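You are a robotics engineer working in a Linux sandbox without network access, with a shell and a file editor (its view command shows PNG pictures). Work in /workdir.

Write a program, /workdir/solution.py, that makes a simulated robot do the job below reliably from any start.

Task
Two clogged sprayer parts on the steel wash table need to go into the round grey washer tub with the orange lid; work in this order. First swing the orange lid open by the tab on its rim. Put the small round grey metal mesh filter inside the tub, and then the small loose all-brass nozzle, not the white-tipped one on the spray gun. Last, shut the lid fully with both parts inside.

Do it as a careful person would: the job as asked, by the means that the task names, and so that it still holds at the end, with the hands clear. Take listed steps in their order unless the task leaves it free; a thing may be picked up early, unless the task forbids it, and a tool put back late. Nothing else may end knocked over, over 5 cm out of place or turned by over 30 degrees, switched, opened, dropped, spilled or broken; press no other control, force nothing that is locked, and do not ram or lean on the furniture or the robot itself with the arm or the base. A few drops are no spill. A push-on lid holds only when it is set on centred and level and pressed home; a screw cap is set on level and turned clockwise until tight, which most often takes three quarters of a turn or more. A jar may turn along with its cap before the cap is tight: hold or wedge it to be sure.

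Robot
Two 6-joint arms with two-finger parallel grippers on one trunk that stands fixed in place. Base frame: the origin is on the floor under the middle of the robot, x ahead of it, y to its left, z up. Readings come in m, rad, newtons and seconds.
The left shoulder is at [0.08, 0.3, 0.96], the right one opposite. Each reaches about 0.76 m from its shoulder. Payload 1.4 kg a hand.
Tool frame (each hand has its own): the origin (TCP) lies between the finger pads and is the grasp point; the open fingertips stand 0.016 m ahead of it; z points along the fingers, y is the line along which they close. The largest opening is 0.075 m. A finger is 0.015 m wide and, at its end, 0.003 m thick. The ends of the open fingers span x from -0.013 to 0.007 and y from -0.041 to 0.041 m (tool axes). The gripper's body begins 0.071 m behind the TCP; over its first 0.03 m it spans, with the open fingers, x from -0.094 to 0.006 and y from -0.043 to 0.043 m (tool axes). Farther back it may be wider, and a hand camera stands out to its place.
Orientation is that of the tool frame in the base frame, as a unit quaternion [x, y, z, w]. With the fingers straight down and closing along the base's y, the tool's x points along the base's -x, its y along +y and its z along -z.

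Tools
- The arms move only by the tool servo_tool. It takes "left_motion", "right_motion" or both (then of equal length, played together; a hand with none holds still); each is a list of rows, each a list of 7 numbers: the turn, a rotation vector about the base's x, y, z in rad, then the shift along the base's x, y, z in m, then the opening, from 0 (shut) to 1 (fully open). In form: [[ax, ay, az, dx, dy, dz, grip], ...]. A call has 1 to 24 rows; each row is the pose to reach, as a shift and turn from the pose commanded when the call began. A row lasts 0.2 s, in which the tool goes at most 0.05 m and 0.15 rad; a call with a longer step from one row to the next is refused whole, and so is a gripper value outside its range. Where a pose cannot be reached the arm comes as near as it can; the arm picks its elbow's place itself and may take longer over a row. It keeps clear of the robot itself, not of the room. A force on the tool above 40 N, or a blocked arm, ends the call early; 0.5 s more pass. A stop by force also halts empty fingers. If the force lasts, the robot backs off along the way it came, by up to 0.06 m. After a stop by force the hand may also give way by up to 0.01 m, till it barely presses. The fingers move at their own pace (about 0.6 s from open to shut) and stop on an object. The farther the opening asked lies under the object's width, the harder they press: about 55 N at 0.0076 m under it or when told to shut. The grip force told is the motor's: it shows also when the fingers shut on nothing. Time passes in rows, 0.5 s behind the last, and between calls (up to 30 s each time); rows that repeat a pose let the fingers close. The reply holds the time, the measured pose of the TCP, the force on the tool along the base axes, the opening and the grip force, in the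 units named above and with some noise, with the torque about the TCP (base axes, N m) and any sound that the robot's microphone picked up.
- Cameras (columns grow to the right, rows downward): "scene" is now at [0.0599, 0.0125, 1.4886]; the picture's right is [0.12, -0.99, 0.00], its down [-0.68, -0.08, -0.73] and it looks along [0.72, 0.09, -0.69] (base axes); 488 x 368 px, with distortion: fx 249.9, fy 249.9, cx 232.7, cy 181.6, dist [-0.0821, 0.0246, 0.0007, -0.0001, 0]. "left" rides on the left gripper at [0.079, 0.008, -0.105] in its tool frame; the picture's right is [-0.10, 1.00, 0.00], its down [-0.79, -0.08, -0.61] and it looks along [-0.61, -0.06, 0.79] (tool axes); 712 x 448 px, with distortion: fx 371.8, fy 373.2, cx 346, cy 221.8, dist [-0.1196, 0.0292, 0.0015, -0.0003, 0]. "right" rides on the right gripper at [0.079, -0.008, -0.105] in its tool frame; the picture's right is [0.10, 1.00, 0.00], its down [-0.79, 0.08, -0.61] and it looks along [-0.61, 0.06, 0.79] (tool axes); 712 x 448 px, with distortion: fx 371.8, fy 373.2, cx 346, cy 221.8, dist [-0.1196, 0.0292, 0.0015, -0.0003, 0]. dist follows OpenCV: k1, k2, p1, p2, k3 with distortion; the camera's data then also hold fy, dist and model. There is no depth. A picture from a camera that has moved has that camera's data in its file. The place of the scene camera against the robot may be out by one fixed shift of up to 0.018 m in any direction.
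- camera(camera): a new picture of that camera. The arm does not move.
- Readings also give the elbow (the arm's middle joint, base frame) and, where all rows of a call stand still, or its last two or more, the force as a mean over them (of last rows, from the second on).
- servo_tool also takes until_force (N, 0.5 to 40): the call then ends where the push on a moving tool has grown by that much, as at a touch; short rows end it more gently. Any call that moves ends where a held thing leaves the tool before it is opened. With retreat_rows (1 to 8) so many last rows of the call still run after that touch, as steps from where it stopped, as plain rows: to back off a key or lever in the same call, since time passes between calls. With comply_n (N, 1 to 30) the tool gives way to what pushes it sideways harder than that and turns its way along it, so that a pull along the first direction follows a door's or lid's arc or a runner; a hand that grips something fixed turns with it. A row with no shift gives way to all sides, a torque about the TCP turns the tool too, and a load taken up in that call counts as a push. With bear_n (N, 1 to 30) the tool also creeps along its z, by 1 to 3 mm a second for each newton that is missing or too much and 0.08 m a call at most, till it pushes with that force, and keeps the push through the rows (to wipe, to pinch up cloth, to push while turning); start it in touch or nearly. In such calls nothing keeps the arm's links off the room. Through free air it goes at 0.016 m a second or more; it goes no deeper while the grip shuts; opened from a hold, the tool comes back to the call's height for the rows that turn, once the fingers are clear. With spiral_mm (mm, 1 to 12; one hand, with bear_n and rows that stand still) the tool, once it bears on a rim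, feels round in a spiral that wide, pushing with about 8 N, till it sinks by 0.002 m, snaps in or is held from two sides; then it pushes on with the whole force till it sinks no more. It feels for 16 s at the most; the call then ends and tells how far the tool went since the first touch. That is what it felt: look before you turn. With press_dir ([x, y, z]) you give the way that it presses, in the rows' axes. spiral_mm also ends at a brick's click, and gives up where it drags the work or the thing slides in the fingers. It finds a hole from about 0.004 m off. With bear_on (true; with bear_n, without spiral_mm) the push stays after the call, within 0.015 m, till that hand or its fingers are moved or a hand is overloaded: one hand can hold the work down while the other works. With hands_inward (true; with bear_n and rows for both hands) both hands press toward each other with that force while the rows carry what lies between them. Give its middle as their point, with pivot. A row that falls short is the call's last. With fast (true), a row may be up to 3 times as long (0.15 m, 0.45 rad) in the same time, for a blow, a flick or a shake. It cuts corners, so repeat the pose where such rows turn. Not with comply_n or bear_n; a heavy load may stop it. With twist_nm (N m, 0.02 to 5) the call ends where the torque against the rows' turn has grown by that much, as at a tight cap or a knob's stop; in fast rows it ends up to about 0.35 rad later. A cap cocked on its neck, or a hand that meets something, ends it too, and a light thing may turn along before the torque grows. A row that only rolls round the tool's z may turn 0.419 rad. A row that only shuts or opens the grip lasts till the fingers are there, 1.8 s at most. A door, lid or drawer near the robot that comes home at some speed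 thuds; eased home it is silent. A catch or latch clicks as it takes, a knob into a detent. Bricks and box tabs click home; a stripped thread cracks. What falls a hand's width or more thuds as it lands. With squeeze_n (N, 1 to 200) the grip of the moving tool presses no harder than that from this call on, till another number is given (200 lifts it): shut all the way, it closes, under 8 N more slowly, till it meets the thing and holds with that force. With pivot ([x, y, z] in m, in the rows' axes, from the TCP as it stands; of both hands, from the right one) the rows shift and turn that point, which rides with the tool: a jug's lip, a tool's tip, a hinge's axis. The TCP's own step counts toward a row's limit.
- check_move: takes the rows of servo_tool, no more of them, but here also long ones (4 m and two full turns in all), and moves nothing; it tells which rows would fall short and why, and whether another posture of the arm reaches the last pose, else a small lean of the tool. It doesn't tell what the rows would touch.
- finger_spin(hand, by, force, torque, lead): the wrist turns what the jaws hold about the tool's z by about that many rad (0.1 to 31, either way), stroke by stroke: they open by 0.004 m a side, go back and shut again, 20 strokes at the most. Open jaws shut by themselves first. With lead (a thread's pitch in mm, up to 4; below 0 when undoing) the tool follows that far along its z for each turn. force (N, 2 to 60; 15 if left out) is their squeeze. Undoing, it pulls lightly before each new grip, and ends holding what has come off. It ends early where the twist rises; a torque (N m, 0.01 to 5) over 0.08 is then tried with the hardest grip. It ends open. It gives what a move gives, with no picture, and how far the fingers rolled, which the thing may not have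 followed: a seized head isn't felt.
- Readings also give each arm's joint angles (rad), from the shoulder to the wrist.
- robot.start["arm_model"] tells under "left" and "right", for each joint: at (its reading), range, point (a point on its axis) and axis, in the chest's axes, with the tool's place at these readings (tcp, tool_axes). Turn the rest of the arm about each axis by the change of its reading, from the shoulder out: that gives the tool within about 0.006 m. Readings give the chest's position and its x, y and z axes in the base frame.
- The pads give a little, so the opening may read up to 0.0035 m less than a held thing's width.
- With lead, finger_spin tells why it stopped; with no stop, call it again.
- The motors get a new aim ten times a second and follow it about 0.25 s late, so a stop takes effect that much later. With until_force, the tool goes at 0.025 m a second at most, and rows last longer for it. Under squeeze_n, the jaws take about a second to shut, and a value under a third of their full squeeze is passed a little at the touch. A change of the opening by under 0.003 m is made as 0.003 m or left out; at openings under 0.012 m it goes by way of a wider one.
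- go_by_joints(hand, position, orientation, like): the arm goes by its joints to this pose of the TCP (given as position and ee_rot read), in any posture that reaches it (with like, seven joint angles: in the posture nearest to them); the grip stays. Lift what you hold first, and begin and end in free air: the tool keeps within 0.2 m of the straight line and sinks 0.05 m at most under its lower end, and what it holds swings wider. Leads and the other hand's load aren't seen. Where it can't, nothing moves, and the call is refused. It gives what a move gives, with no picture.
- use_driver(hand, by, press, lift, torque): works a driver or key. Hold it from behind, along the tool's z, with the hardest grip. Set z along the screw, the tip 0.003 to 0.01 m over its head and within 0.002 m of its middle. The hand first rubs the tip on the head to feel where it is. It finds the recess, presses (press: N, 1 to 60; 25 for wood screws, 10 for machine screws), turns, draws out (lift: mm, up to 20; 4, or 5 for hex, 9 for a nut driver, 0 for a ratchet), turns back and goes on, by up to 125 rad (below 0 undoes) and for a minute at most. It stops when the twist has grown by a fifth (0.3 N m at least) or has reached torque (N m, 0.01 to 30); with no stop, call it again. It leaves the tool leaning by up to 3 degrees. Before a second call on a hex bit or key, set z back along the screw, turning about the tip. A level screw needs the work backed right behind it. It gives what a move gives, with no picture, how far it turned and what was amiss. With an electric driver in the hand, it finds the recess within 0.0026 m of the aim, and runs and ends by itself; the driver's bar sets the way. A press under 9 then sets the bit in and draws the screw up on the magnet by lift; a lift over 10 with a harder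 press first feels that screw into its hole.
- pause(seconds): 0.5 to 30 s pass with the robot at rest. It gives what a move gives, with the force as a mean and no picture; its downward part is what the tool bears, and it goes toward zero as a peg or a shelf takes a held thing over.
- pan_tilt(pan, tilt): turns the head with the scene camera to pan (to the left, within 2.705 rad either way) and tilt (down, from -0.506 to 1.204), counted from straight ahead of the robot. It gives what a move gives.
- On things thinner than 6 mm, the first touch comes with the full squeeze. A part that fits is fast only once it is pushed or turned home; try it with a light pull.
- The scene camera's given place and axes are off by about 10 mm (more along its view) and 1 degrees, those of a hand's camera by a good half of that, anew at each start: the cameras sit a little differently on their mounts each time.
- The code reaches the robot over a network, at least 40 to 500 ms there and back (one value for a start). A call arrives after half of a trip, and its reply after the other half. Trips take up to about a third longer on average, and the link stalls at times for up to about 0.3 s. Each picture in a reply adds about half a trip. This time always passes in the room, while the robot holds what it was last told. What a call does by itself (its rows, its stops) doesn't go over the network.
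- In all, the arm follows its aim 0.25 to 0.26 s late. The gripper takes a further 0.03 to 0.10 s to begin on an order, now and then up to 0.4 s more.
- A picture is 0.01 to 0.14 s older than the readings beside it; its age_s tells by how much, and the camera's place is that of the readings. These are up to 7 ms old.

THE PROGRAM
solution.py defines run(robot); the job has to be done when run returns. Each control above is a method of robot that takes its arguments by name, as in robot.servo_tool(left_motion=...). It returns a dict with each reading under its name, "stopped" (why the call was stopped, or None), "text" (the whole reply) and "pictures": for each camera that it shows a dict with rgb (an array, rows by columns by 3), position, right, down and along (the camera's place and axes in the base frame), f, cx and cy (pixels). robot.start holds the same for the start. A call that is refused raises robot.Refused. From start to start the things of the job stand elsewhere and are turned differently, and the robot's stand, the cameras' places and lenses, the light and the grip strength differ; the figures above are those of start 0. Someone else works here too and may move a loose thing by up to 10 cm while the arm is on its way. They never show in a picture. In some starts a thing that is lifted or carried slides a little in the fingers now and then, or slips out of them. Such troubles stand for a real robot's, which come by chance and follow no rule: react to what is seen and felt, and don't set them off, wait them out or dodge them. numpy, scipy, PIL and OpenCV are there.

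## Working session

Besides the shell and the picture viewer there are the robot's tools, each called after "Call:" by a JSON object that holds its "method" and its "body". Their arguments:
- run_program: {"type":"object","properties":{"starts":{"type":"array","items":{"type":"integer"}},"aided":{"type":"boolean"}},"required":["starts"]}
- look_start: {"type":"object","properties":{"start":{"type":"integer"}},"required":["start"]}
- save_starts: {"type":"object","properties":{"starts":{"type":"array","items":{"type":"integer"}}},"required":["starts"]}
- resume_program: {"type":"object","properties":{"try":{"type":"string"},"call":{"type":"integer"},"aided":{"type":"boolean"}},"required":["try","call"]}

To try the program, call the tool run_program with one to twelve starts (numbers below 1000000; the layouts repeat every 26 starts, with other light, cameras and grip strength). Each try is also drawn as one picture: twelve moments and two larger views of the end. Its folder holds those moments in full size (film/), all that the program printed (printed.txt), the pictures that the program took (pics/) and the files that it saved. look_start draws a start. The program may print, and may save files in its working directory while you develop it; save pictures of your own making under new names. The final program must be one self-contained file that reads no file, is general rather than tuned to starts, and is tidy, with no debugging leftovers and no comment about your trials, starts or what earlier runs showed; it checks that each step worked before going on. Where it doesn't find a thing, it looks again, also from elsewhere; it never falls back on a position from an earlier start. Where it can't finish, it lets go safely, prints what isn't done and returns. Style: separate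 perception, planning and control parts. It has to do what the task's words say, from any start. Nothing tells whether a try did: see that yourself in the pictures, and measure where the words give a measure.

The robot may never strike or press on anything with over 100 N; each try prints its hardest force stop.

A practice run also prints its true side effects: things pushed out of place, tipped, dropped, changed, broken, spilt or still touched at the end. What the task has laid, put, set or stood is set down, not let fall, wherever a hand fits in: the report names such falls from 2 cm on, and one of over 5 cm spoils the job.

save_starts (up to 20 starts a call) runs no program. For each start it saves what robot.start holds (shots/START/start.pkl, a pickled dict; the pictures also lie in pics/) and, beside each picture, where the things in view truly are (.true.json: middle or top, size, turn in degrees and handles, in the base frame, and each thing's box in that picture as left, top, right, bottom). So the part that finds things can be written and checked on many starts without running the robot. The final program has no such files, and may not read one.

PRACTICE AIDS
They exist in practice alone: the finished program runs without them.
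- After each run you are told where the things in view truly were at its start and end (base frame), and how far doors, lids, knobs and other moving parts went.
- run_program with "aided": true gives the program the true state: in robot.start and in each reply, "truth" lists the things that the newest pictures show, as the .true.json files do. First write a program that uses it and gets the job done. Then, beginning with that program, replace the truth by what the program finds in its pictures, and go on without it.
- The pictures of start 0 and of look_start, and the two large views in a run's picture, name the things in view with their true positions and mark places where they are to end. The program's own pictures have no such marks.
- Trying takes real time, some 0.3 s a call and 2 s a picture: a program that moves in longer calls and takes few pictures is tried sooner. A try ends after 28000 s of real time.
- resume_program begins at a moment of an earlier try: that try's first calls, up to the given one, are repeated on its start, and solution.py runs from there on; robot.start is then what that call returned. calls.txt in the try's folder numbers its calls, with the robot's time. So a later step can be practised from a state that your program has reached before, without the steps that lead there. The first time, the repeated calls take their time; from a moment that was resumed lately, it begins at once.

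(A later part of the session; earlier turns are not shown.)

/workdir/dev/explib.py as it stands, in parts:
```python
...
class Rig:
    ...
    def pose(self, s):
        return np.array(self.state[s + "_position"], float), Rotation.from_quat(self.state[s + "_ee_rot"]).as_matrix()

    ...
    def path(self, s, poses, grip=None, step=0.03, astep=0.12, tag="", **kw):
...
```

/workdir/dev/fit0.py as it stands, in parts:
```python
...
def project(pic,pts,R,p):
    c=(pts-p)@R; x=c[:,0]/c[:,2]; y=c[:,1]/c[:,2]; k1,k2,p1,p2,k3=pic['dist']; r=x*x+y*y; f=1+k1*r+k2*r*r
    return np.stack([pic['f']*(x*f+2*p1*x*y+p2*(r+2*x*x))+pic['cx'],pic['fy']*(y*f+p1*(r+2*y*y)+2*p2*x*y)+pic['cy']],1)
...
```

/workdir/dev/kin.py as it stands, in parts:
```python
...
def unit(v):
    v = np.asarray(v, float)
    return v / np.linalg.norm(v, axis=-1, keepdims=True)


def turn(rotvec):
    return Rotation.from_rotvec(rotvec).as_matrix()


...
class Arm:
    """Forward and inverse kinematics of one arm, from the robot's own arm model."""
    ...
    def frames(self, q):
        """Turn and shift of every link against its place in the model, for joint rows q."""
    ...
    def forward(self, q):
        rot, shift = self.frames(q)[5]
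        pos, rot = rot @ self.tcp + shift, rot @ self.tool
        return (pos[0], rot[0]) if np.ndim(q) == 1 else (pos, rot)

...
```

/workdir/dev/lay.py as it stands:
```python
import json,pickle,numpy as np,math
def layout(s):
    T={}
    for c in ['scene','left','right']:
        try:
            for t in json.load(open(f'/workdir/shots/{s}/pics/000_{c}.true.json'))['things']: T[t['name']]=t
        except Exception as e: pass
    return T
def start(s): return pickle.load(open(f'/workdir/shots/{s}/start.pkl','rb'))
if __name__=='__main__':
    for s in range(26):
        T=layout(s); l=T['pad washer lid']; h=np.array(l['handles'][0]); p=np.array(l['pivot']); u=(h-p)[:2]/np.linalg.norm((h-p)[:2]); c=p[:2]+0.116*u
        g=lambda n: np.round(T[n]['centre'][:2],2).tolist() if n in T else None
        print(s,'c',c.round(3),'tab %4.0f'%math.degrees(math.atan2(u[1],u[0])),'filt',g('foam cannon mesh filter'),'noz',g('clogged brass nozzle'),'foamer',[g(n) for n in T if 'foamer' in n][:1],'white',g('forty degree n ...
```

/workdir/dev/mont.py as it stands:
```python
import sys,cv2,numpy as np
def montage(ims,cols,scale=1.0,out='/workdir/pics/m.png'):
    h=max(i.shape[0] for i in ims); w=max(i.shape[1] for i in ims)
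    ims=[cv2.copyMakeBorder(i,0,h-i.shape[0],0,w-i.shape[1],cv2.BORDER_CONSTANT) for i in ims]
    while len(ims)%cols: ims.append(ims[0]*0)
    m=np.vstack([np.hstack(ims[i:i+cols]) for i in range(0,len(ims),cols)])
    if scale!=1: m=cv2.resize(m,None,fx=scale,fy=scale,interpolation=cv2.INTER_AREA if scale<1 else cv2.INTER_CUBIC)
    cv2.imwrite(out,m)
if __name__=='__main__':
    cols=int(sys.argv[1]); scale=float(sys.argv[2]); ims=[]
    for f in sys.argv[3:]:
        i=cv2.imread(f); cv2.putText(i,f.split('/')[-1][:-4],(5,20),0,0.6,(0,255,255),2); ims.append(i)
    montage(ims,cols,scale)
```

View /workdir/runs/008_start0/film.png

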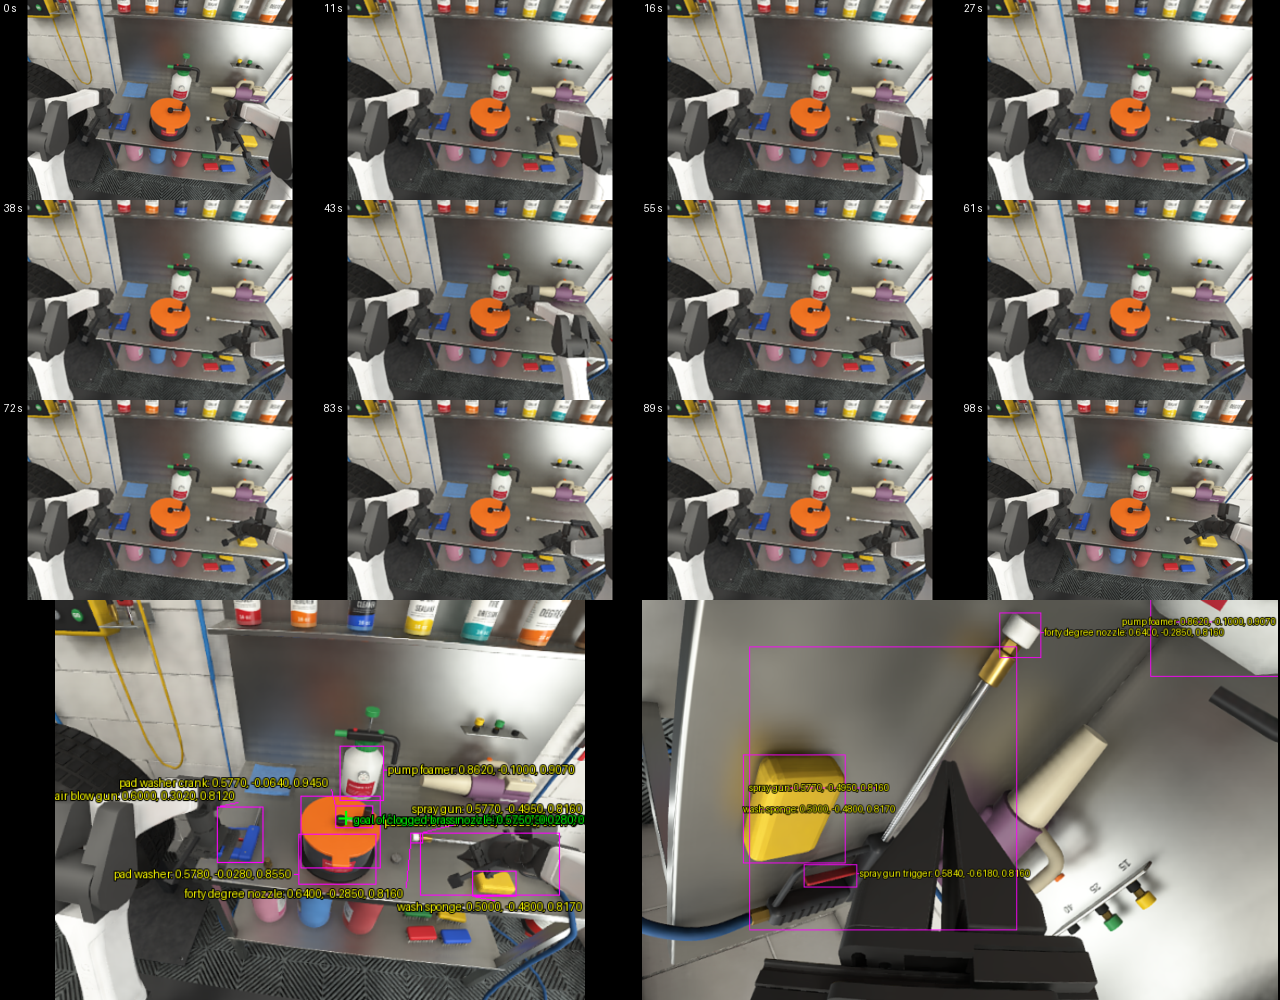

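View /workdir/runs/007_start26/film.png

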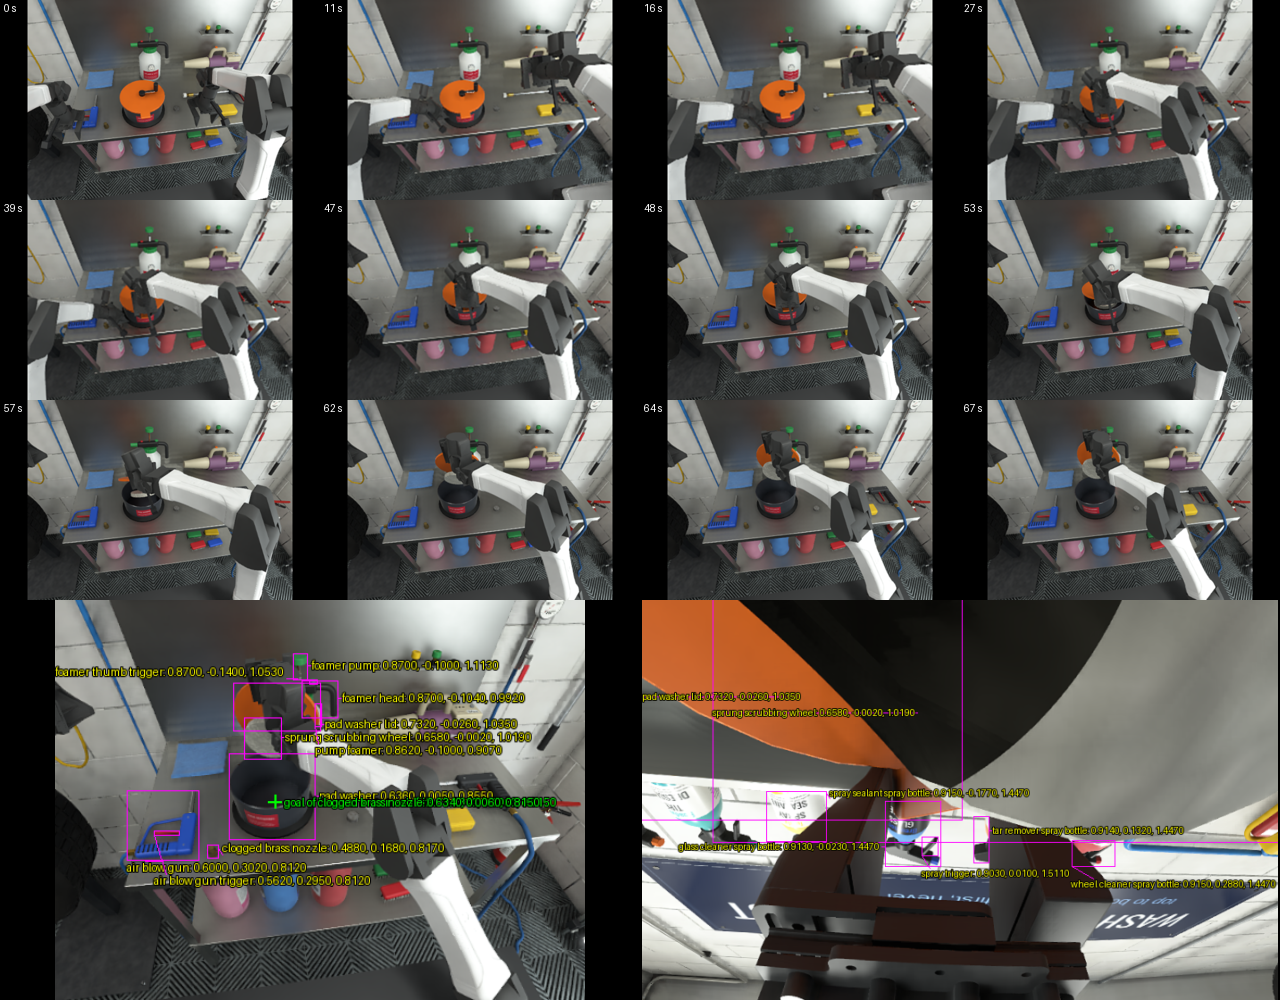

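```bash
cd /workdir; ls runs/007_start*/pics/*.png runs/010_start0/pics/*.png | tr '\n' ' '; cat runs/010_start0/printed.txt | cut -c1-250 | head -40
```

```text
runs/007_start0/pics/000_left.png runs/007_start0/pics/000_right.png runs/007_start0/pics/000_scene.png runs/007_start0/pics/006_left.png runs/007_start0/pics/010_left.png runs/007_start0/pics/016_left.png runs/007_start0/pics/017_scene.png runs/007_start0/pics/021_right.png runs/007_start0/pics/035_scene.png runs/007_start0/pics/039_scene.png runs/007_start0/pics/041_scene.png runs/007_start0/pics/043_scene.png runs/007_start0/pics/045_scene.png runs/007_start0/pics/047_scene.png runs/007_start0/pics/049_scene.png runs/007_start0/pics/051_scene.png runs/007_start26/pics/000_left.png runs/007_start26/pics/000_right.png runs/007_start26/pics/000_scene.png runs/007_start26/pics/006_left.png runs/007_start26/pics/010_left.png runs/007_start26/pics/016_left.png runs/007_start26/pics/017_scene.png runs/007_start26/pics/022_right.png runs/007_start26/pics/034_scene.png runs/007_start26/pics/038_scene.png runs/007_start26/pics/040_scene.png runs/007_start26/pics/042_scene.png runs/007_start26/pics/044_scene.png runs/007_start26/pics/046_scene.png runs/007_start26/pics/048_scene.png runs/007_start26/pics/050_scene.png runs/007_start26/pics/052_scene.png runs/007_start26/pics/054_scene.png runs/007_start52/pics/000_left.png runs/007_start52/pics/000_right.png runs/007_start52/pics/000_scene.png runs/007_start52/pics/006_left.png runs/007_start52/pics/010_left.png runs/007_start52/pics/016_left.png runs/007_start52/pics/017_scene.png runs/007_start52/pics/022_right.png runs/007_start52/pics/033_scene.png runs/007_start52/pics/037_scene.png runs/007_start52/pics/039_scene.png runs/007_start52/pics/041_scene.png runs/007_start52/pics/043_scene.png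 runs/007_start52/pics/045_scene.png runs/007_start52/pics/047_scene.png runs/007_start52/pics/049_scene.png runs/007_start52/pics/051_scene.png runs/010_start0/pics/000_left.png runs/010_start0/pics/000_right.png runs/010_start0/pics/000_scene.png runs/010_start0/pics/005_right.png runs/010_start0/pics/007_scene.png runs/010_start0/pics/008_right.png runs/010_start0/pics/010_scene.png runs/010_start0/pics/012_right.png runs/010_start0/pics/014_scene.png runs/010_start0/pics/015_right.png runs/010_start0/pics/017_scene.png runs/010_start0/pics/019_scene.png runs/010_start0/pics/024_scene.png runs/010_start0/pics/025_right.png runs/010_start0/pics/027_scene.png runs/010_start0/pics/029_scene.png runs/010_start0/pics/031_scene.png runs/010_start0/pics/033_scene.png runs/010_start0/pics/035_scene.png runs/010_start0/pics/037_scene.png runs/010_start0/pics/039_scene.png runs/010_start0/pics/041_scene.png runs/010_start0/pics/043_scene.png runs/010_start0/pics/045_scene.png runs/010_start0/pics/047_scene.png start lid -0.0 [0.691, -0.024, 0.914] (0, -88.0) [0.3983, -0.3014, 0.8846] 0.0 []
flick 0.02 lid 0.0 [0.69, -0.024, 0.914] (0, -88.0) [0.4361, -0.0343, 0.9514] -3.8 []
back lid -0.0 [0.69, -0.024, 0.914] (0, -88.0) [0.4368, -0.0309, 0.9144] 2.4 []
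flick 0.04 lid 4.9 [0.69, -0.024, 0.914] (0, -88.0) [0.4395, -0.0348, 0.9733] -6.4 []
free lid 4.9 [0.69, -0.024, 0.914] (0, -88.0) [0.3832, -0.0359, 0.9693] -2.8 []
free lid 4.9 [0.69, -0.024, 0.914] (0, -88.0) [0.3832, -0.0367, 0.9689] -1.5 []
down lid 2.4 [0.69, -0.024, 0.914] (0, -88.0) [0.4447, -0.0303, 0.9521] 3.0 []
press 2 lid 2.3 [0.69, -0.024, 0.914] (0, -88.0) [0.4449, -0.0304, 0.9528] 4.8 []
press 5 lid 2.2 [0.69, -0.024, 0.914] (0, -88.0) [0.4438, -0.0298, 0.9513] 2.2 []
press 8 lid 2.2 [0.69, -0.024, 0.914] (0, -88.0) [0.4439, -0.0302, 0.9504] 6.7 []
press 11 lid 2.0 [0.69, -0.024, 0.914] (0, -88.0) [0.4432, -0.0301, 0.9492] 6.8 []
press 14 lid 1.8 [0.69, -0.024, 0.914] (0, -88.0) [0.443, -0.0301, 0.9482] 12.7 []
press 17 lid 1.7 [0.69, -0.024, 0.914] (0, -88.0) [0.4421, -0.0309, 0.9467] 13.0 []
press 20 lid -0.0 [0.69, -0.024, 0.914] (0, -88.0) [0.4439, -0.0295, 0.9426] 2.6 ['heard: click', 'stopped in row 1 (right hand): the force on the tool passed its limit at 40 N (the reading']
press 23 lid -0.0 [0.69, -0.024, 0.914] (0, -88.0) [0.441, -0.0317, 0.9378] 18.7 []
press 26 lid -0.0 [0.69, -0.024, 0.914] (0, -88.0) [0.4397, -0.0316, 0.9359] 23.1 []
press 29 lid -0.0 [0.69, -0.024, 0.914] (0, -88.0) [0.4395, -0.0318, 0.935] 25.4 []
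end lid -0.0 [0.69, -0.024, 0.914] (0, -88.0) [0.4378, -0.0334, 0.9661] -5.2 []
```

```bash
cd /workdir; python3 dev/mont.py 2 1.0 runs/004_start0/pics/006_left.png runs/004_start0/pics/009_left.png runs/005_start0/pics/006_left.png runs/005_start0/pics/009_left.png
```

```text
(no output)
```

View /workdir/pics/m.png

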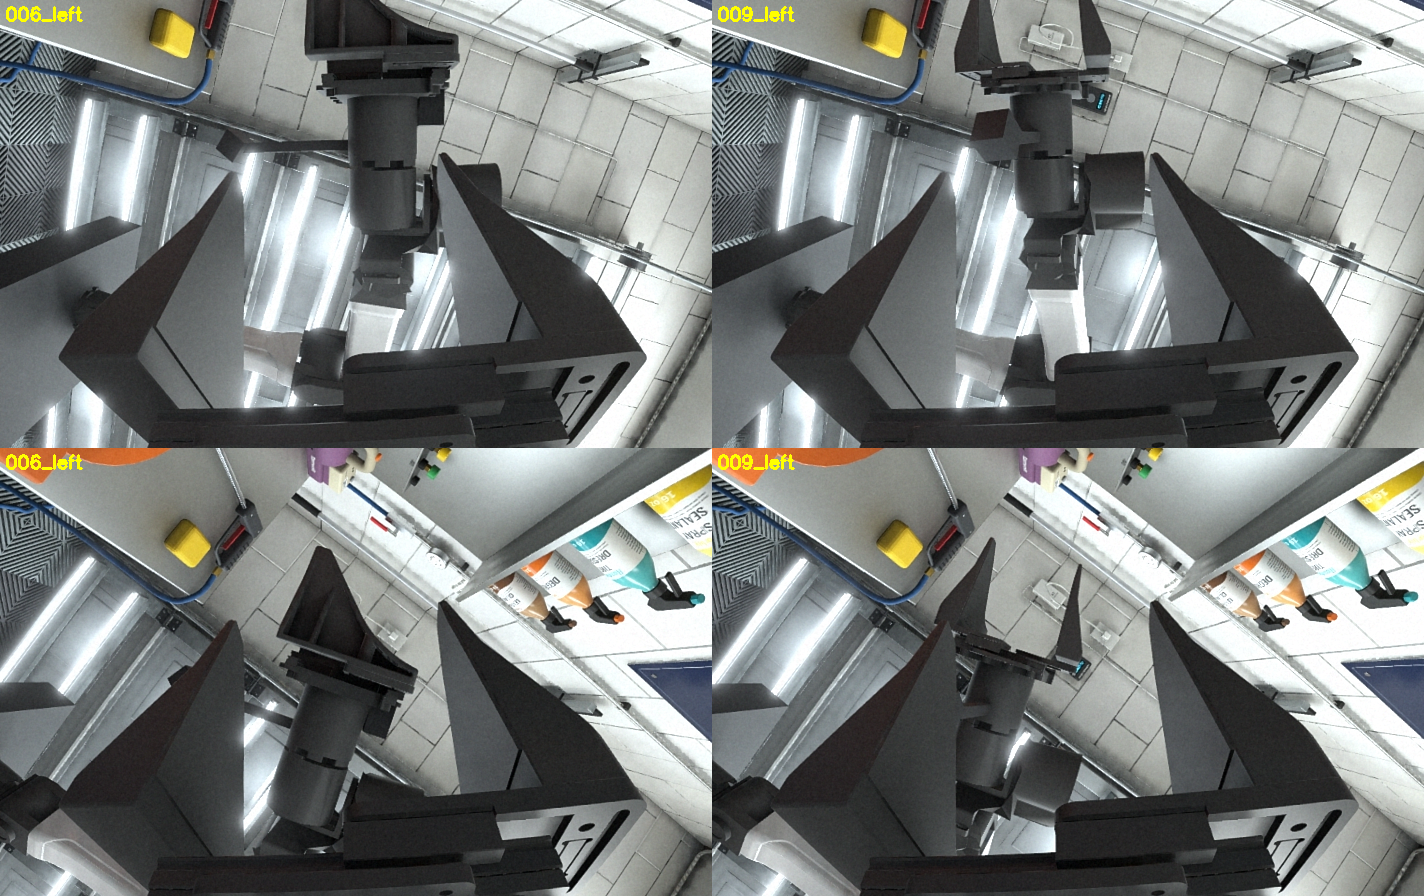

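```bash
cd /workdir/dev; cat > body.py <<'E'
from kin import *

JAW = 0.075
FINGER = np.array([  # z, least x, most x, thickness
    [0.016, -0.008, 0.003, 0.003], [0.008, -0.013, 0.007, 0.004], [0.0, -0.017, 0.007, 0.006],
    [-0.010, -0.024, 0.007, 0.008], [-0.020, -0.034, 0.008, 0.012], [-0.030, -0.048, 0.008, 0.016],
    [-0.040, -0.068, 0.009, 0.021], [-0.050, -0.094, 0.009, 0.025], [-0.060, -0.096, 0.009, 0.025]])


def finger_balls():
    """Balls (x, y, z, radius) that fill one finger, with its pad in the plane y = 0."""
    balls = []
    for z, low, high, thick in FINGER:
        r = thick / 2
        count = int((high - low) / max(2 * r, 0.008)) + 1
        balls += [(x, r, min(z, 0.016 - r), r) for x in np.linspace(low + r, high - r, max(count, 2))]
    return np.array(balls)


def hand_balls(side, width):
    finger = finger_balls() + [0, width / 2, 0, 0]
    rails = [(x, y, -0.073, 0.014) for x in np.linspace(-0.082, -0.006, 4) for y in np.linspace(-0.036, 0.036, 4)]
    motor = [(-0.044, 0, z, 0.032) for z in (-0.105, -0.13, -0.155, -0.18)] + [(-0.082, 0, -0.097, 0.019)]
    stalk = [(x, 0, -0.12, 0.009) for x in (0.0, 0.02, 0.04, 0.06)]
    lens = [(0.086, 0.008 if side == "left" else -0.008, -0.115, 0.021)]
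    return np.vstack([finger, finger * [1, -1, 1, 1], rails, motor, stalk, lens])


def arm_balls(arm):
    """For the links behind the hand: link number and its balls in the model's pose."""
    shoulder, elbow, pitch = arm.points[1:4]
    along = unit(pitch - elbow)
    crook = elbow + 0.058 * turn(-0.24 * arm.axes[1]) @ np.cross(along, arm.axes[1])
    swing = arm.axes[4] * np.sign(arm.axes[4] @ np.cross(arm.wrist - pitch, arm.axes[1]))
    hub = pitch + unit(np.cross(arm.axes[1], swing)) * 0

    def row(a, b, count, radius):
        return np.c_[np.linspace(a, b, count), np.full(count, radius)]
    return [(1, row(shoulder, elbow, 4, 0.05)),
            (2, np.vstack([row(crook, pitch, 8, 0.036)])),
            (3, np.vstack([row(arm.wrist + 0.055 * swing, arm.wrist + 0.078 * swing, 2, 0.036), row(pitch, arm.wrist + 0.05 * swing, 3, 0.034)]))]
E
cat > ov.py <<'E'
from body import *
from fit0p import project
import pickle
from mont import montage
import lay
st=lay.start(0)
A={s:Arm(st,s) for s in('left','right')}
print(A['right'].points.round(3),A['right'].axes.round(2),A['right'].wrist.round(3),A['right'].tcp)
def balls(a,q,w):
    fr=a.frames(q); out=[np.c_[b[:,:3]@fr[l][0][0].T+fr[l][1][0],b[:,3]] for l,b in arm_balls(a)]
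    p,R=a.forward(q); h=hand_balls(a.side,w); return np.vstack(out+[np.c_[h[:,:3]@R.T+p,h[:,3]]])
ims=[]
for run,cam,idx in [('005_start0','left',0),('005_start0','left',1),('004_start0','scene',0),('007_start26','scene',-1),('007_start26','scene',2),('004_start0','left',0)]:
    log=pickle.load(open(f'../runs/{run}/log.pkl','rb')); L=[];last=None
    for e in log:
        if 'left_position' in e['reply']: last=e['reply']
        if e['name']=='camera' and cam in e['reply']['pictures']: L.append((e['reply']['pictures'][cam],last))
    pic,r=L[idx]; k=1 if cam!='scene' else 2.2
    im=cv2.resize(cv2.convertScaleAbs(pic['rgb'][:,:,::-1],alpha=1.4),None,fx=k,fy=k,interpolation=cv2.INTER_CUBIC)
    R=np.stack([pic['right'],pic['down'],pic['along']],1)
    for s in A:
        if s==cam: continue
        B=balls(A[s],np.array(r[s+'_joint angles'])[Arm.JOINTS],r[s+'_width'])
        uv=project(pic,B[:,:3],R,pic['position']); d=(B[:,:3]-pic['position'])@R[:,2]
        for c,rr,dd in zip(uv,B[:,3],d):
            if dd>0.1 and np.abs(c).max()<2000: cv2.circle(im,tuple(((c+.5)*k).astype(int)),int(rr*pic['f']/dd*k),(0,255,0),1)
    ims.append(im if cam!='scene' else im[130:130+448,360:360+712])
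montage(ims,2)
E
sed -n '6,8p' fit0.py | sed '1i import numpy as np' > fit0p.py; python3 ov.py
```

```text
[[ 0.06  -0.3    0.919]
 [ 0.08  -0.3    0.96 ]
 [ 0.199 -0.3    1.196]
 [ 0.441 -0.3    1.125]
 [ 0.481 -0.3    1.051]
 [ 0.442 -0.3    1.016]] [[ 0.    0.    1.  ]
 [ 0.    1.    0.  ]
 [ 0.    1.    0.  ]
 [ 0.    1.    0.  ]
 [-1.    0.   -0.  ]
 [ 0.   -0.01 -1.  ]] [ 0.441 -0.3    1.051] [ 0.3982 -0.3015  0.8847]
```

View /workdir/pics/m.png

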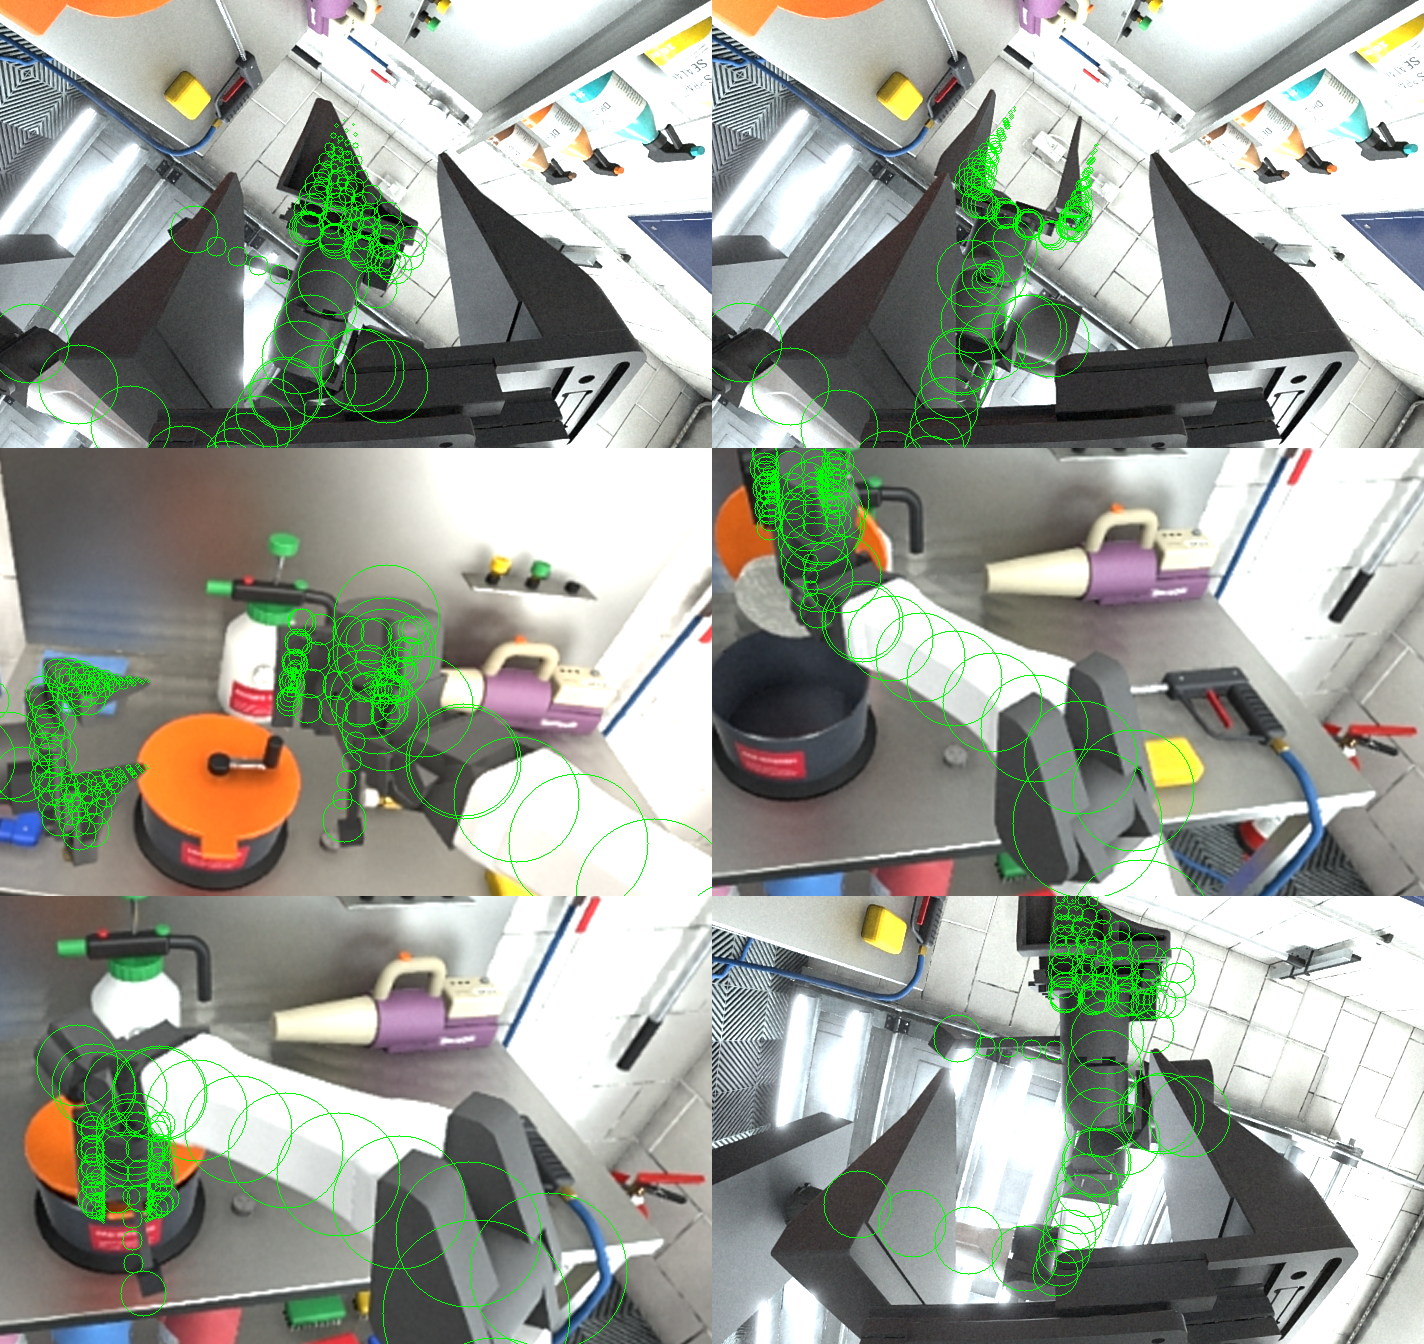

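```bash
cd /workdir/dev; python3 - <<'E'
import lay,numpy as np,math
for s in range(26):
    T=lay.layout(s); l=T['pad washer lid']; h=np.array(l['handles'][0]); p=np.array(l['pivot']); u=(h-p)[:2]/np.linalg.norm((h-p)[:2]); c=p[:2]+0.116*u; v=np.array([-u[1],u[0]])
    k=T.get('pad washer crank'); w=T.get('forty degree nozzle')
    print(s, k and (np.array(k['handles'][0][:2])-c)@np.array([u,v]).T.round(3), round(np.linalg.norm(h-p),3), [(n,T[n]['centre'],T[n].get('size')) for n in T if 'foamer' in n])
print(lay.start(0)['arm_model']['right']['range'])
E
grep -h "foamer\|wheel" -A0 ../runs/007_start26/pics/054_scene*.json | head -c 1500; ls ../runs/007_start26/pics/054*
```

```text
0 [0.00058655 0.06769228] 0.242 []
1 [0.00034879 0.06862152] 0.242 []
2 [0.00047883 0.06837923] 0.242 []
3 [0.00029577 0.06822102] 0.242 []
4 [0.00017325 0.06809964] 0.242 [('pump foamer', [0.762, -0.1, 0.907], [0.136, 0.148, 0.215]), ('foamer head', [0.77, -0.104, 0.992], [0.229, 0.08, 0.116]), ('foamer thumb trigger', [0.77, -0.14, 1.053], None)]
5 [0.00016267 0.06838463] 0.242 []
6 [0.00020013 0.06762501] 0.242 []
7 [0.00031645 0.06784857] 0.242 []
8 [-0.00013875  0.06793436] 0.242 []
9 [-0.00073272  0.06780628] 0.242 []
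10 [-0.00020052  0.06766706] 0.242 []
11 [-0.00020052  0.06766706] 0.242 []
12 [0.00054829 0.06804132] 0.242 []
13 [-6.07153217e-18  6.80000000e-02] 0.242 [('pump foamer', [0.762, -0.05, 0.907], [0.136, 0.148, 0.215])]
14 [0.00039488 0.06853684] 0.243 []
15 [-2.46988718e-06  6.79969553e-02] 0.243 []
16 [-0.00020933  0.06863568] 0.242 [('pump foamer', [0.762, -0.05, 0.907], [0.136, 0.148, 0.215])]
17 [-0.00050931  0.06750392] 0.241 []
18 [0.    0.068] 0.242 []
19 [-0.00013875  0.06793436] 0.242 []
20 [0.00050558 0.06836243] 0.243 []
21 [0.00039037 0.06843817] 0.242 []
22 [0.00027556 0.06749585] 0.243 []
23 [0.00032602 0.06747134] 0.242 []
24 [-0.00022902  0.06822587] 0.243 []
25 [0.00050558 0.06836243] 0.243 [('pump foamer', [0.762, -0.1, 0.907], [0.136, 0.148, 0.215]), ('foamer head', [0.77, -0.104, 0.992], [0.229, 0.08, 0.116]), ('foamer thumb trigger', [0.77, -0.14, 1.053], None)]
[[-2.58309, 3.01942], [-1.53589, 2.05949], [0.0, 0.0], [0.03491, 3.05433], [-1.53589, 1.53589], [0.03491, 3.10669], [-2.05949, 2.05949]]
../runs/007_start26/pics/054_scene.json
../runs/007_start26/pics/054_scene.png
```

```bash
mkdir -p /workdir/src; cd /workdir/src; cat > geometry.py <<'E'
"""Open the washer tub, put the mesh filter and the brass nozzle inside, and shut the lid."""
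import math

import cv2
import numpy as np
from scipy.ndimage import map_coordinates
from scipy.optimize import least_squares
from scipy.spatial.transform import Rotation


# ---------------------------------------------------------------------------
# Geometry: the shapes of the robot and of the things
# ---------------------------------------------------------------------------

SIDES = ("left", "right")
UP = np.array([0.0, 0.0, 1.0])
TABLE = 0.80                # height of the table top
JAW = 0.075                 # widest opening of a gripper
TIP = 0.016                 # fingertips ahead of the TCP

TUB_FLOOR = 0.808
HINGE = 0.116               # hinge behind the tub's middle
HINGE_Z = 0.914
LID_RADIUS = 0.112
LID_UNDER, LID_TOP = -0.002, 0.008      # faces of the lid, from the hinge's plane
TAB_END = 0.254             # from the hinge
TAB_HALF = 0.022

FINGER = np.array([         # stations along a finger: z, least x, most x, thickness
    [0.016, -0.008, 0.003, 0.003], [0.008, -0.013, 0.007, 0.004], [0.0, -0.017, 0.007, 0.006],
    [-0.010, -0.024, 0.007, 0.008], [-0.020, -0.034, 0.008, 0.012], [-0.030, -0.048, 0.008, 0.016],
    [-0.040, -0.068, 0.009, 0.021], [-0.050, -0.094, 0.009, 0.025], [-0.060, -0.096, 0.009, 0.025]])


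def unit(v):
    v = np.asarray(v, float)
    return v / np.linalg.norm(v, axis=-1, keepdims=True)


def turn(rotvec):
    return Rotation.from_rotvec(rotvec).as_matrix()


def rotvec_of(matrix):
    return Rotation.from_matrix(matrix).as_rotvec()


def wrap(angle):
    return (angle + np.pi) % (2 * np.pi) - np.pi


def gap(*excess):
    """Distance to a body, from how far a point lies beyond each of its perpendicular bounds."""
    return np.sqrt(sum(np.maximum(e, 0) ** 2 for e in excess))


def finger_balls(stations=FINGER):
    """Balls (x, y, z, radius) that fill one finger whose pad lies in the plane y = 0."""
    balls = []
    for z, low, high, thick in stations:
        r = thick / 2
        count = max(int((high - low) / max(thick, 0.008)) + 1, 2)
        balls += [(x, r, min(z, TIP - r), r) for x in np.linspace(low + r, high - r, count)]
    return np.array(balls)


def hand_balls(side, width):
    """Balls in the tool frame for the +y finger, the -y finger and the rest of a hand."""
    finger = finger_balls() + [0, width / 2, 0, 0]
    rails = [(x, y, -0.073, 0.014) for x in np.linspace(-0.082, -0.006, 4) for y in np.linspace(-0.036, 0.036, 4)]
    motor = [(-0.044, 0, z, 0.032) for z in (-0.105, -0.13, -0.155, -0.18)] + [(-0.082, 0, -0.097, 0.019)]
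    stalk = [(x, 0, -0.12, 0.009) for x in (0.0, 0.02, 0.04, 0.06)]
    lens = [(0.086, 0.008 if side == "left" else -0.008, -0.115, 0.021)]
    return finger, finger * [1, -1, 1, 1], np.vstack([rails, motor, stalk, lens])


class Arm:
    """Kinematics of one arm, from the robot's own arm model."""

    JOINTS = [0, 1, 3, 4, 5, 6]
    STIFFNESS = np.array([80.0, 80.0, 80.0, 10.0, 10.0, 10.0])

    def __init__(self, start, side):
        model = start["arm_model"][side]
        chest = np.array(start["chest position"], float)
        axes = np.array(start["chest axes"], float).T
        self.side = side
        self.at = np.array(model["at"], float)[self.JOINTS]
        self.limits = np.array(model["range"], float)[self.JOINTS]
        self.points = np.array(model["point"], float)[self.JOINTS] @ axes.T + chest
        self.axes = unit(np.array(model["axis"], float)[self.JOINTS] @ axes.T)
        self.tcp = axes @ np.array(model["tcp"], float) + chest
        self.tool = Rotation.from_matrix(axes @ np.array(model["tool_axes"], float).T).as_matrix()
        roll_axis = self.axes[5]
        self.wrist = self.points[5] + roll_axis * ((self.points[4] - self.points[5]) @ roll_axis)
        self.wrist_in_tool = self.tool.T @ (self.wrist - self.tcp)
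        radial = np.cross(self.axes[1], UP)
        self.heading = math.atan2(radial[1], radial[0])
        flat = [complex((p - self.points[0]) @ radial, p[2]) for p in (*self.points[1:4], self.wrist)]
        self.shoulder_flat = flat[0]
        self.links = np.diff(flat)
        self.signs = np.sign([self.axes[0][2], 1, 1, 1,
                              np.cross(self.axes[4], self.tool[:, 2]) @ self.axes[1],
                              roll_axis @ self.tool[:, 2]])
        self.swing_at = math.asin(self.tool[:, 2] @ self.axes[1])
        self.pitch_at = np.angle(complex(self.tool[:, 2] @ radial, self.tool[2, 2]))
        self.roll_at = math.atan2(self.tool[:, 0] @ self.axes[1], self.tool[:, 1] @ self.axes[1])
        self.link_balls = self._link_balls()

    def _link_balls(self):
        def row(a, b, count, radius):
            return np.c_[np.linspace(a, b, count), np.full(count, radius)]
        elbow, pitch = self.points[2:4]
        crook = elbow + 0.06 * np.cross(unit(pitch - elbow), self.axes[1])
        out = self.axes[4] * np.sign(self.axes[4] @ np.cross(self.wrist - pitch, self.axes[1]))
        return {2: row(crook, pitch, 7, 0.037),
                3: np.vstack([row(self.wrist + 0.055 * out, self.wrist + 0.078 * out, 2, 0.036),
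                              row(pitch, self.wrist + 0.05 * out, 3, 0.034)])}

    def frames(self, q):
        """Turn and shift of every link against its place in the model, for joint rows q."""
        q = np.atleast_2d(q)
        rot = np.broadcast_to(np.eye(3), (len(q), 3, 3))
        shift = np.zeros((len(q), 3))
        out = []
        for j in range(6):
            step = turn(np.outer(q[:, j] - self.at[j], self.axes[j]))
            shift = shift + np.einsum("nij,nj->ni", rot, self.points[j] - step @ self.points[j])
            rot = rot @ step
            out.append((rot, shift))
        return out

    def forward(self, q):
        rot, shift = self.frames(q)[5]
        pos, rot = rot @ self.tcp + shift, rot @ self.tool
        return (pos[0], rot[0]) if np.ndim(q) == 1 else (pos, rot)

    def inverse(self, pos, rot):
        """Joint rows for tool poses, and how far (rad) each stays from a limit; below 0 is out of reach."""
        single = np.ndim(pos) == 1 and np.ndim(rot) == 2
        rot = np.reshape(rot, (-1, 3, 3))
        wrist = np.reshape(pos, (-1, 3)) + rot @ self.wrist_in_tool
        rot = np.broadcast_to(rot, (len(wrist), 3, 3))
        rel = wrist - self.points[0]
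        heading = np.arctan2(rel[:, 1], rel[:, 0])
        radial = np.stack([np.cos(heading), np.sin(heading), 0 * heading], 1)
        side = np.einsum("ni,nij->nj", np.cross(UP, radial), rot)
        swing = np.arcsin(np.clip(side[:, 2], -1, 1))
        pitch = np.arctan2(rot[:, 2, 2], np.einsum("ni,ni->n", rot[:, :, 2], radial))
        tip = wrap(pitch - self.pitch_at)
        span = (np.hypot(rel[:, 0], rel[:, 1]) + 1j * wrist[:, 2]
                - self.links[2] * np.exp(1j * tip) - self.shoulder_flat)
        a, b = np.abs(self.links[:2])
        cosine = (np.abs(span) ** 2 - a * a - b * b) / (2 * a * b)
        bend = np.arccos(np.clip(cosine, -1, 1))
        upper = np.angle(span) + np.arctan2(b * np.sin(bend), a + b * np.cos(bend))
        d_upper = wrap(upper - np.angle(self.links[0]))
        d_fore = wrap(upper - bend - np.angle(self.links[1]))
        roll = np.arctan2(side[:, 0], side[:, 1])
        q = self.at + self.signs * np.stack([
            wrap(heading - self.heading), -d_upper, d_upper - d_fore, d_fore - tip,
            swing - self.swing_at, wrap(roll - self.roll_at)], 1)
        slack = np.minimum(q - self.limits[:, 0], self.limits[:, 1] - q).min(1)
        slack = np.minimum(slack, np.minimum(bend / 2 - 0.05, 3 * (1 - cosine)))
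        return (q[0], slack[0]) if single else (q, slack)

    def jacobian(self, q):
        """Tool speed (shift, then turn) for each joint's speed."""
        tcp = self.forward(q)[0]
        columns = []
        for (rot, shift), point, axis in zip(self.frames(q), self.points, self.axes):
            axis = rot[0] @ axis
            columns.append(np.r_[np.cross(axis, tcp - rot[0] @ point - shift[0]), axis])
        return np.array(columns).T

    def balls(self, q, hand):
        """Middles (rows, balls, 3) and radii of the given hand balls, then of the wrist and forearm."""
        frames = self.frames(q)
        on_hand = np.c_[hand[:, :3] @ self.tool.T + self.tcp, hand[:, 3]]
        groups = [(5, on_hand), *self.link_balls.items()]
        middles = [b[:, :3] @ frames[link][0].transpose(0, 2, 1) + frames[link][1][:, None] for link, b in groups]
        return np.concatenate(middles, 1).astype(np.float32), np.concatenate([b[:, 3] for _, b in groups])


class Tub:
    """Where the tub stands. The lid's axes run from the hinge to the tab, along the hinge, and out of its top."""

    def __init__(self, x, y, heading):
        self.middle = np.array([x, y, 0.0])
        self.axes = turn(UP * heading)
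        self.pivot = self.middle - HINGE * self.axes[:, 0] + HINGE_Z * UP

    def lid_axes(self, angle):
        return self.axes @ turn([0, -angle, 0])

    def to_lid(self, points, angle):
        return (points - self.pivot.astype(points.dtype)) @ self.lid_axes(angle).astype(points.dtype)

    def from_lid(self, points, angle):
        return np.asarray(points) @ self.lid_axes(angle).T + self.pivot

    @staticmethod
    def outline_gap(s, b):
        """Distance from the lid's outline, in its plane."""
        disc = np.hypot(s - HINGE, b) - LID_RADIUS
        return np.minimum(gap(disc), gap(s - TAB_END, HINGE - s, np.abs(b) - TAB_HALF))

    def body_gap(self, points):
        a, b, z = np.moveaxis((points - self.middle.astype(points.dtype)) @ self.axes.astype(points.dtype), -1, 0)
        r = np.hypot(a, b)
        wall = gap(np.abs(r - 0.1015 - 0.06 * (z - 0.81)) - 0.003, z - 0.912)
        foot = np.minimum(gap(r - 0.117, z - TUB_FLOOR), gap(np.abs(r - 0.108) - 0.009, z - 0.818))
        block = gap(np.abs(a + HINGE) - 0.009, np.abs(b) - 0.03, np.abs(z - 0.905) - 0.02)
        return np.minimum(np.minimum(wall, foot), block)

    def lid_gaps(self, points, angle):
        """Distances to the lid's plate, and to the wheel under it and the crank on it."""
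        s, b, h = np.moveaxis(self.to_lid(points, angle), -1, 0)
        r = np.hypot(s - HINGE, b)
        plate = gap(self.outline_gap(s, b), LID_UNDER - h, h - LID_TOP)
        wheel = gap(r - 0.06, -0.085 - h, h)
        crank = gap(r - 0.08, -h, h - 0.072)
        return plate, np.minimum(wheel, crank)


class Room:
    """Everything that the arms have to keep clear of."""

    CLUTTER = 0.04          # the tools that lie on the table are lower than this

    def __init__(self, tub, foamer):
        self.tub = tub
        self.foamer = foamer

    def fixed_gap(self, points, bare=None):
        """Distance to all but the lid. Round the point bare, only the table itself counts below."""
        x, y, z = np.moveaxis(points, -1, 0)
        open_table = np.hypot(x - float(self.tub.middle[0]), y - float(self.tub.middle[1])) < 0.16
        if bare is not None:
            open_table |= np.hypot(x - float(bare[0]), y - float(bare[1])) < 0.09
        below = z - TABLE - np.where(open_table, np.float32(0), np.float32(self.CLUTTER))
        dx, dy = x - float(self.foamer[0]), y - float(self.foamer[1])
        r = np.hypot(dx, dy)
        bottle = np.minimum(gap(r - 0.074, z - 1.0), gap(r - 0.03, z - 1.15))
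        head = gap(np.abs(dx) - 0.025, np.abs(dy) - 0.125, z - 1.07, 0.92 - z)
        back = np.minimum(0.07 - dx, gap(-0.09 - dx, dy + 0.15, z - 0.98))
        shelf = gap(-0.10 - dx, 1.3 - z)
        trunk = gap(x - 0.16, np.abs(y) - 0.16)
        return np.minimum.reduce([below, bottle, head, back, shelf, trunk, self.tub.body_gap(points)])

    def gaps(self, points, angle, bare=None):
        """Distances to the lid's plate, and to everything else."""
        plate, fittings = self.tub.lid_gaps(points, angle)
        return plate, np.minimum(fittings, self.fixed_gap(points, bare))
E
cat > ../dev/t_flick.py <<'E'
import sys; sys.path[:0]=['/workdir/src','/workdir/dev']
from geometry import *
import lay,time
def room_of(s):
    T=lay.layout(s); l=T['pad washer lid']; h=np.array(l['handles'][0]); p=np.array(l['pivot']); u=unit((h-p)[:2]); c=p[:2]+0.116*u
    return Room(Tub(*c,math.atan2(u[1],u[0])),np.array(T['forty degree nozzle']['centre'][:2])+[0.23,0.185])
def orientations(n=900,rolls=30):
    k=np.arange(n)+.5; z=1-2*k/n; a=k*np.pi*(3-5**.5); d=np.c_[np.sqrt(1-z*z)*np.cos(a),np.sqrt(1-z*z)*np.sin(a),z]
    d=d[(d[:,2]<0.5)&(d[:,0]>-0.5)]; y=unit(np.cross(UP,d)); F=np.stack([np.cross(y,d),y,d],2)
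    return (F[:,None]@turn(np.outer(np.arange(rolls)*2*np.pi/rolls,UP))[None]).reshape(-1,3,3)
O=orientations()
zs=np.linspace(0.016,-0.03,14); fine=finger_balls(np.c_[zs,np.array([np.interp(-zs,-FINGER[:,0],FINGER[:,k]) for k in(1,2,3)]).T])
def touch(tub,angle,R,sign,spot,face):
    L=tub.lid_axes(angle).T@R
    b=fine[:,:3]*[1,sign,1]-[-0.002,0,TIP]; rel=b@L.transpose(0,2,1)
    d=tub.outline_gap(rel[...,0]+spot[0],rel[...,1]+spot[1]); reach=np.where(d<fine[:,3],-face*rel[...,2]+np.sqrt(np.maximum(fine[:,3]**2-d*d,0)),-1)
    h=(LID_UNDER if face<0 else LID_TOP)+face*reach.max(1)
    tip=tub.from_lid(np.c_[np.tile(spot,(len(h),1)),h],angle)
    return tip-R@[-0.002,sign*JAW/2,TIP]
if __name__=='__main__':
  for s in range(26):
    room=room_of(s); st=lay.start(s); res=[]; t0=time.time()
    for side in SIDES:
        arm=Arm(st,side); f1,f2,rest=hand_balls(side,JAW)
        for sign in(1,-1):
            hb=np.vstack([f1,f2,rest] if sign>0 else [f2,f1,rest]); n=len(f1)
            R=O[(-sign*O[:,2,1]>0.6)]
            for spot in [(0.238,0),(0.241,0),(0.241,.008),(0.241,-.008)]:
                p=touch(room.tub,0,R,sign,spot,-1); q,sl=arm.inverse(p,R); ok=sl>0.05
                if not ok.any(): continue
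                cl=np.full(ok.sum(),1.);sl=sl[ok]
                for dz in(0,-0.025):
                    q,s2=arm.inverse(p[ok]+dz*UP,R[ok]); sl=np.minimum(sl,s2)
                    c,r=arm.balls(q,hb); pl,ot=room.gaps(c,0); pl[:,:n][:,f1[:,2]>-0.025]=1
                    cl=np.minimum(cl,(np.minimum(pl,ot)-r).min(1))
                sl=np.minimum(sl,arm.inverse(p[ok]+0.05*UP,R[ok])[1])
                up=-sign*R[ok][:,2,1]; sc=np.minimum(cl,0.008)*100+np.minimum(sl,0.2)*2+up*1.5; sc[sl<0.03]-=5; k=sc.argmax()
                res.append((sc[k],side,sign,spot,round(cl[k]*1000,1),round(sl[k],2),round(math.degrees(math.acos(up[k]))),R[ok][k][:,2].round(2),R[ok][k][:,0].round(2)))
    print(s,round(math.degrees(math.atan2(room.tub.axes[1,0],room.tub.axes[0,0]))),*max(res,key=lambda r:r[0])[1:],round(time.time()-t0,1))
E
python3 ../dev/t_flick.py
```

```text
0 -178 right -1 (0.241, 0.008) 8.5 0.22 6 [ 0.38  0.92 -0.04] [-0.92  0.39  0.1 ] 0.9
1 15 left 1 (0.241, 0.008) 8.0 0.28 19 [ 0.26 -0.96 -0.11] [-0.93 -0.22 -0.31] 0.8
2 -3 right -1 (0.241, -0.008) -0.3 0.22 11 [ 0.33  0.93 -0.16] [-0.93  0.35  0.1 ] 0.8
3 100 left 1 (0.238, 0) 10.2 0.29 6 [ 0.53 -0.85 -0.01] [-0.84 -0.53 -0.1 ] 0.8
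4 1 right -1 (0.241, -0.008) -5.7 0.25 18 [ 0.38  0.92 -0.04] [-0.87  0.38  0.31] 0.8
5 93 left 1 (0.238, 0) 10.5 0.24 6 [ 0.34 -0.94 -0.03] [-0.93 -0.34  0.1 ] 0.9
6 -151 right -1 (0.241, 0) 9.6 0.22 7 [ 0.04  1.   -0.05] [-0.99  0.04 -0.1 ] 0.8
7 -92 right 1 (0.238, 0) 11.0 0.22 6 [ 0.18  0.98 -0.01] [ 0.98 -0.18  0.1 ] 0.8
8 -1 left 1 (0.241, 0.008) 0.6 0.17 19 [ 0.26 -0.96 -0.11] [-0.91 -0.28  0.31] 0.8
9 -78 right -1 (0.241, 0) 8.5 0.33 6 [ 0.89  0.46 -0.  ] [-0.46  0.88 -0.1 ] 0.8
10 80 left 1 (0.238, 0) 9.0 0.46 6 [ 0.53 -0.85 -0.01] [-0.84 -0.53 -0.1 ] 0.8
11 80 left 1 (0.238, 0) 9.0 0.47 6 [ 0.53 -0.85 -0.01] [-0.84 -0.53 -0.1 ] 0.7
12 0 right -1 (0.241, -0.008) -5.2 0.2 18 [ 0.38  0.92 -0.04] [-0.87  0.38  0.31] 0.8
13 -90 right -1 (0.238, 0) 9.8 0.29 6 [0.5  0.86 0.01] [-0.86  0.5  -0.1 ] 0.8
14 94 left 1 (0.238, 0) 9.9 0.41 6 [ 0.53 -0.85 -0.01] [-0.84 -0.53 -0.1 ] 0.7
15 -172 left -1 (0.241, 0) 9.4 0.22 8 [ 0.46 -0.88 -0.08] [ 0.88  0.47 -0.1 ] 0.7
16 -106 right -1 (0.238, 0) 11.3 0.22 6 [ 0.38  0.92 -0.04] [-0.92  0.38 -0.1 ] 0.8
17 -168 left 1 (0.241, 0.008) 11.5 0.2 6 [ 0.9  -0.43  0.01] [-0.42 -0.9  -0.1 ] 0.8
18 180 left 1 (0.241, -0.008) 8.9 0.23 8 [ 0.46 -0.88 -0.08] [-0.89 -0.45 -0.1 ] 0.8
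19 -1 left -1 (0.241, 0.008) -14.0 0.3 6 [ 0.21 -0.98  0.01] [ 0.97  0.21 -0.1 ] 0.7
20 176 left -1 (0.241, -0.008) 8.9 0.2 7 [ 0.13 -0.99 -0.06] [ 0.99  0.14 -0.1 ] 0.8
21 96 left 1 (0.238, 0) 10.0 0.23 6 [ 0.53 -0.85 -0.01] [-0.84 -0.53 -0.1 ] 0.8
22 99 left 1 (0.238, 0) 10.2 0.21 6 [ 0.53 -0.85 -0.01] [-0.84 -0.53 -0.1 ] 0.8
23 -97 right -1 (0.238, 0) 10.2 0.31 6 [0.5  0.86 0.01] [-0.86  0.5  -0.1 ] 0.8
24 79 left 1 (0.238, 0) 8.9 0.34 6 [ 0.53 -0.85 -0.01] [-0.84 -0.53 -0.1 ] 0.8
25 176 left -1 (0.241, -0.008) 8.8 0.21 7 [ 0.13 -0.99 -0.06] [ 0.99  0.14 -0.1 ] 0.9
```

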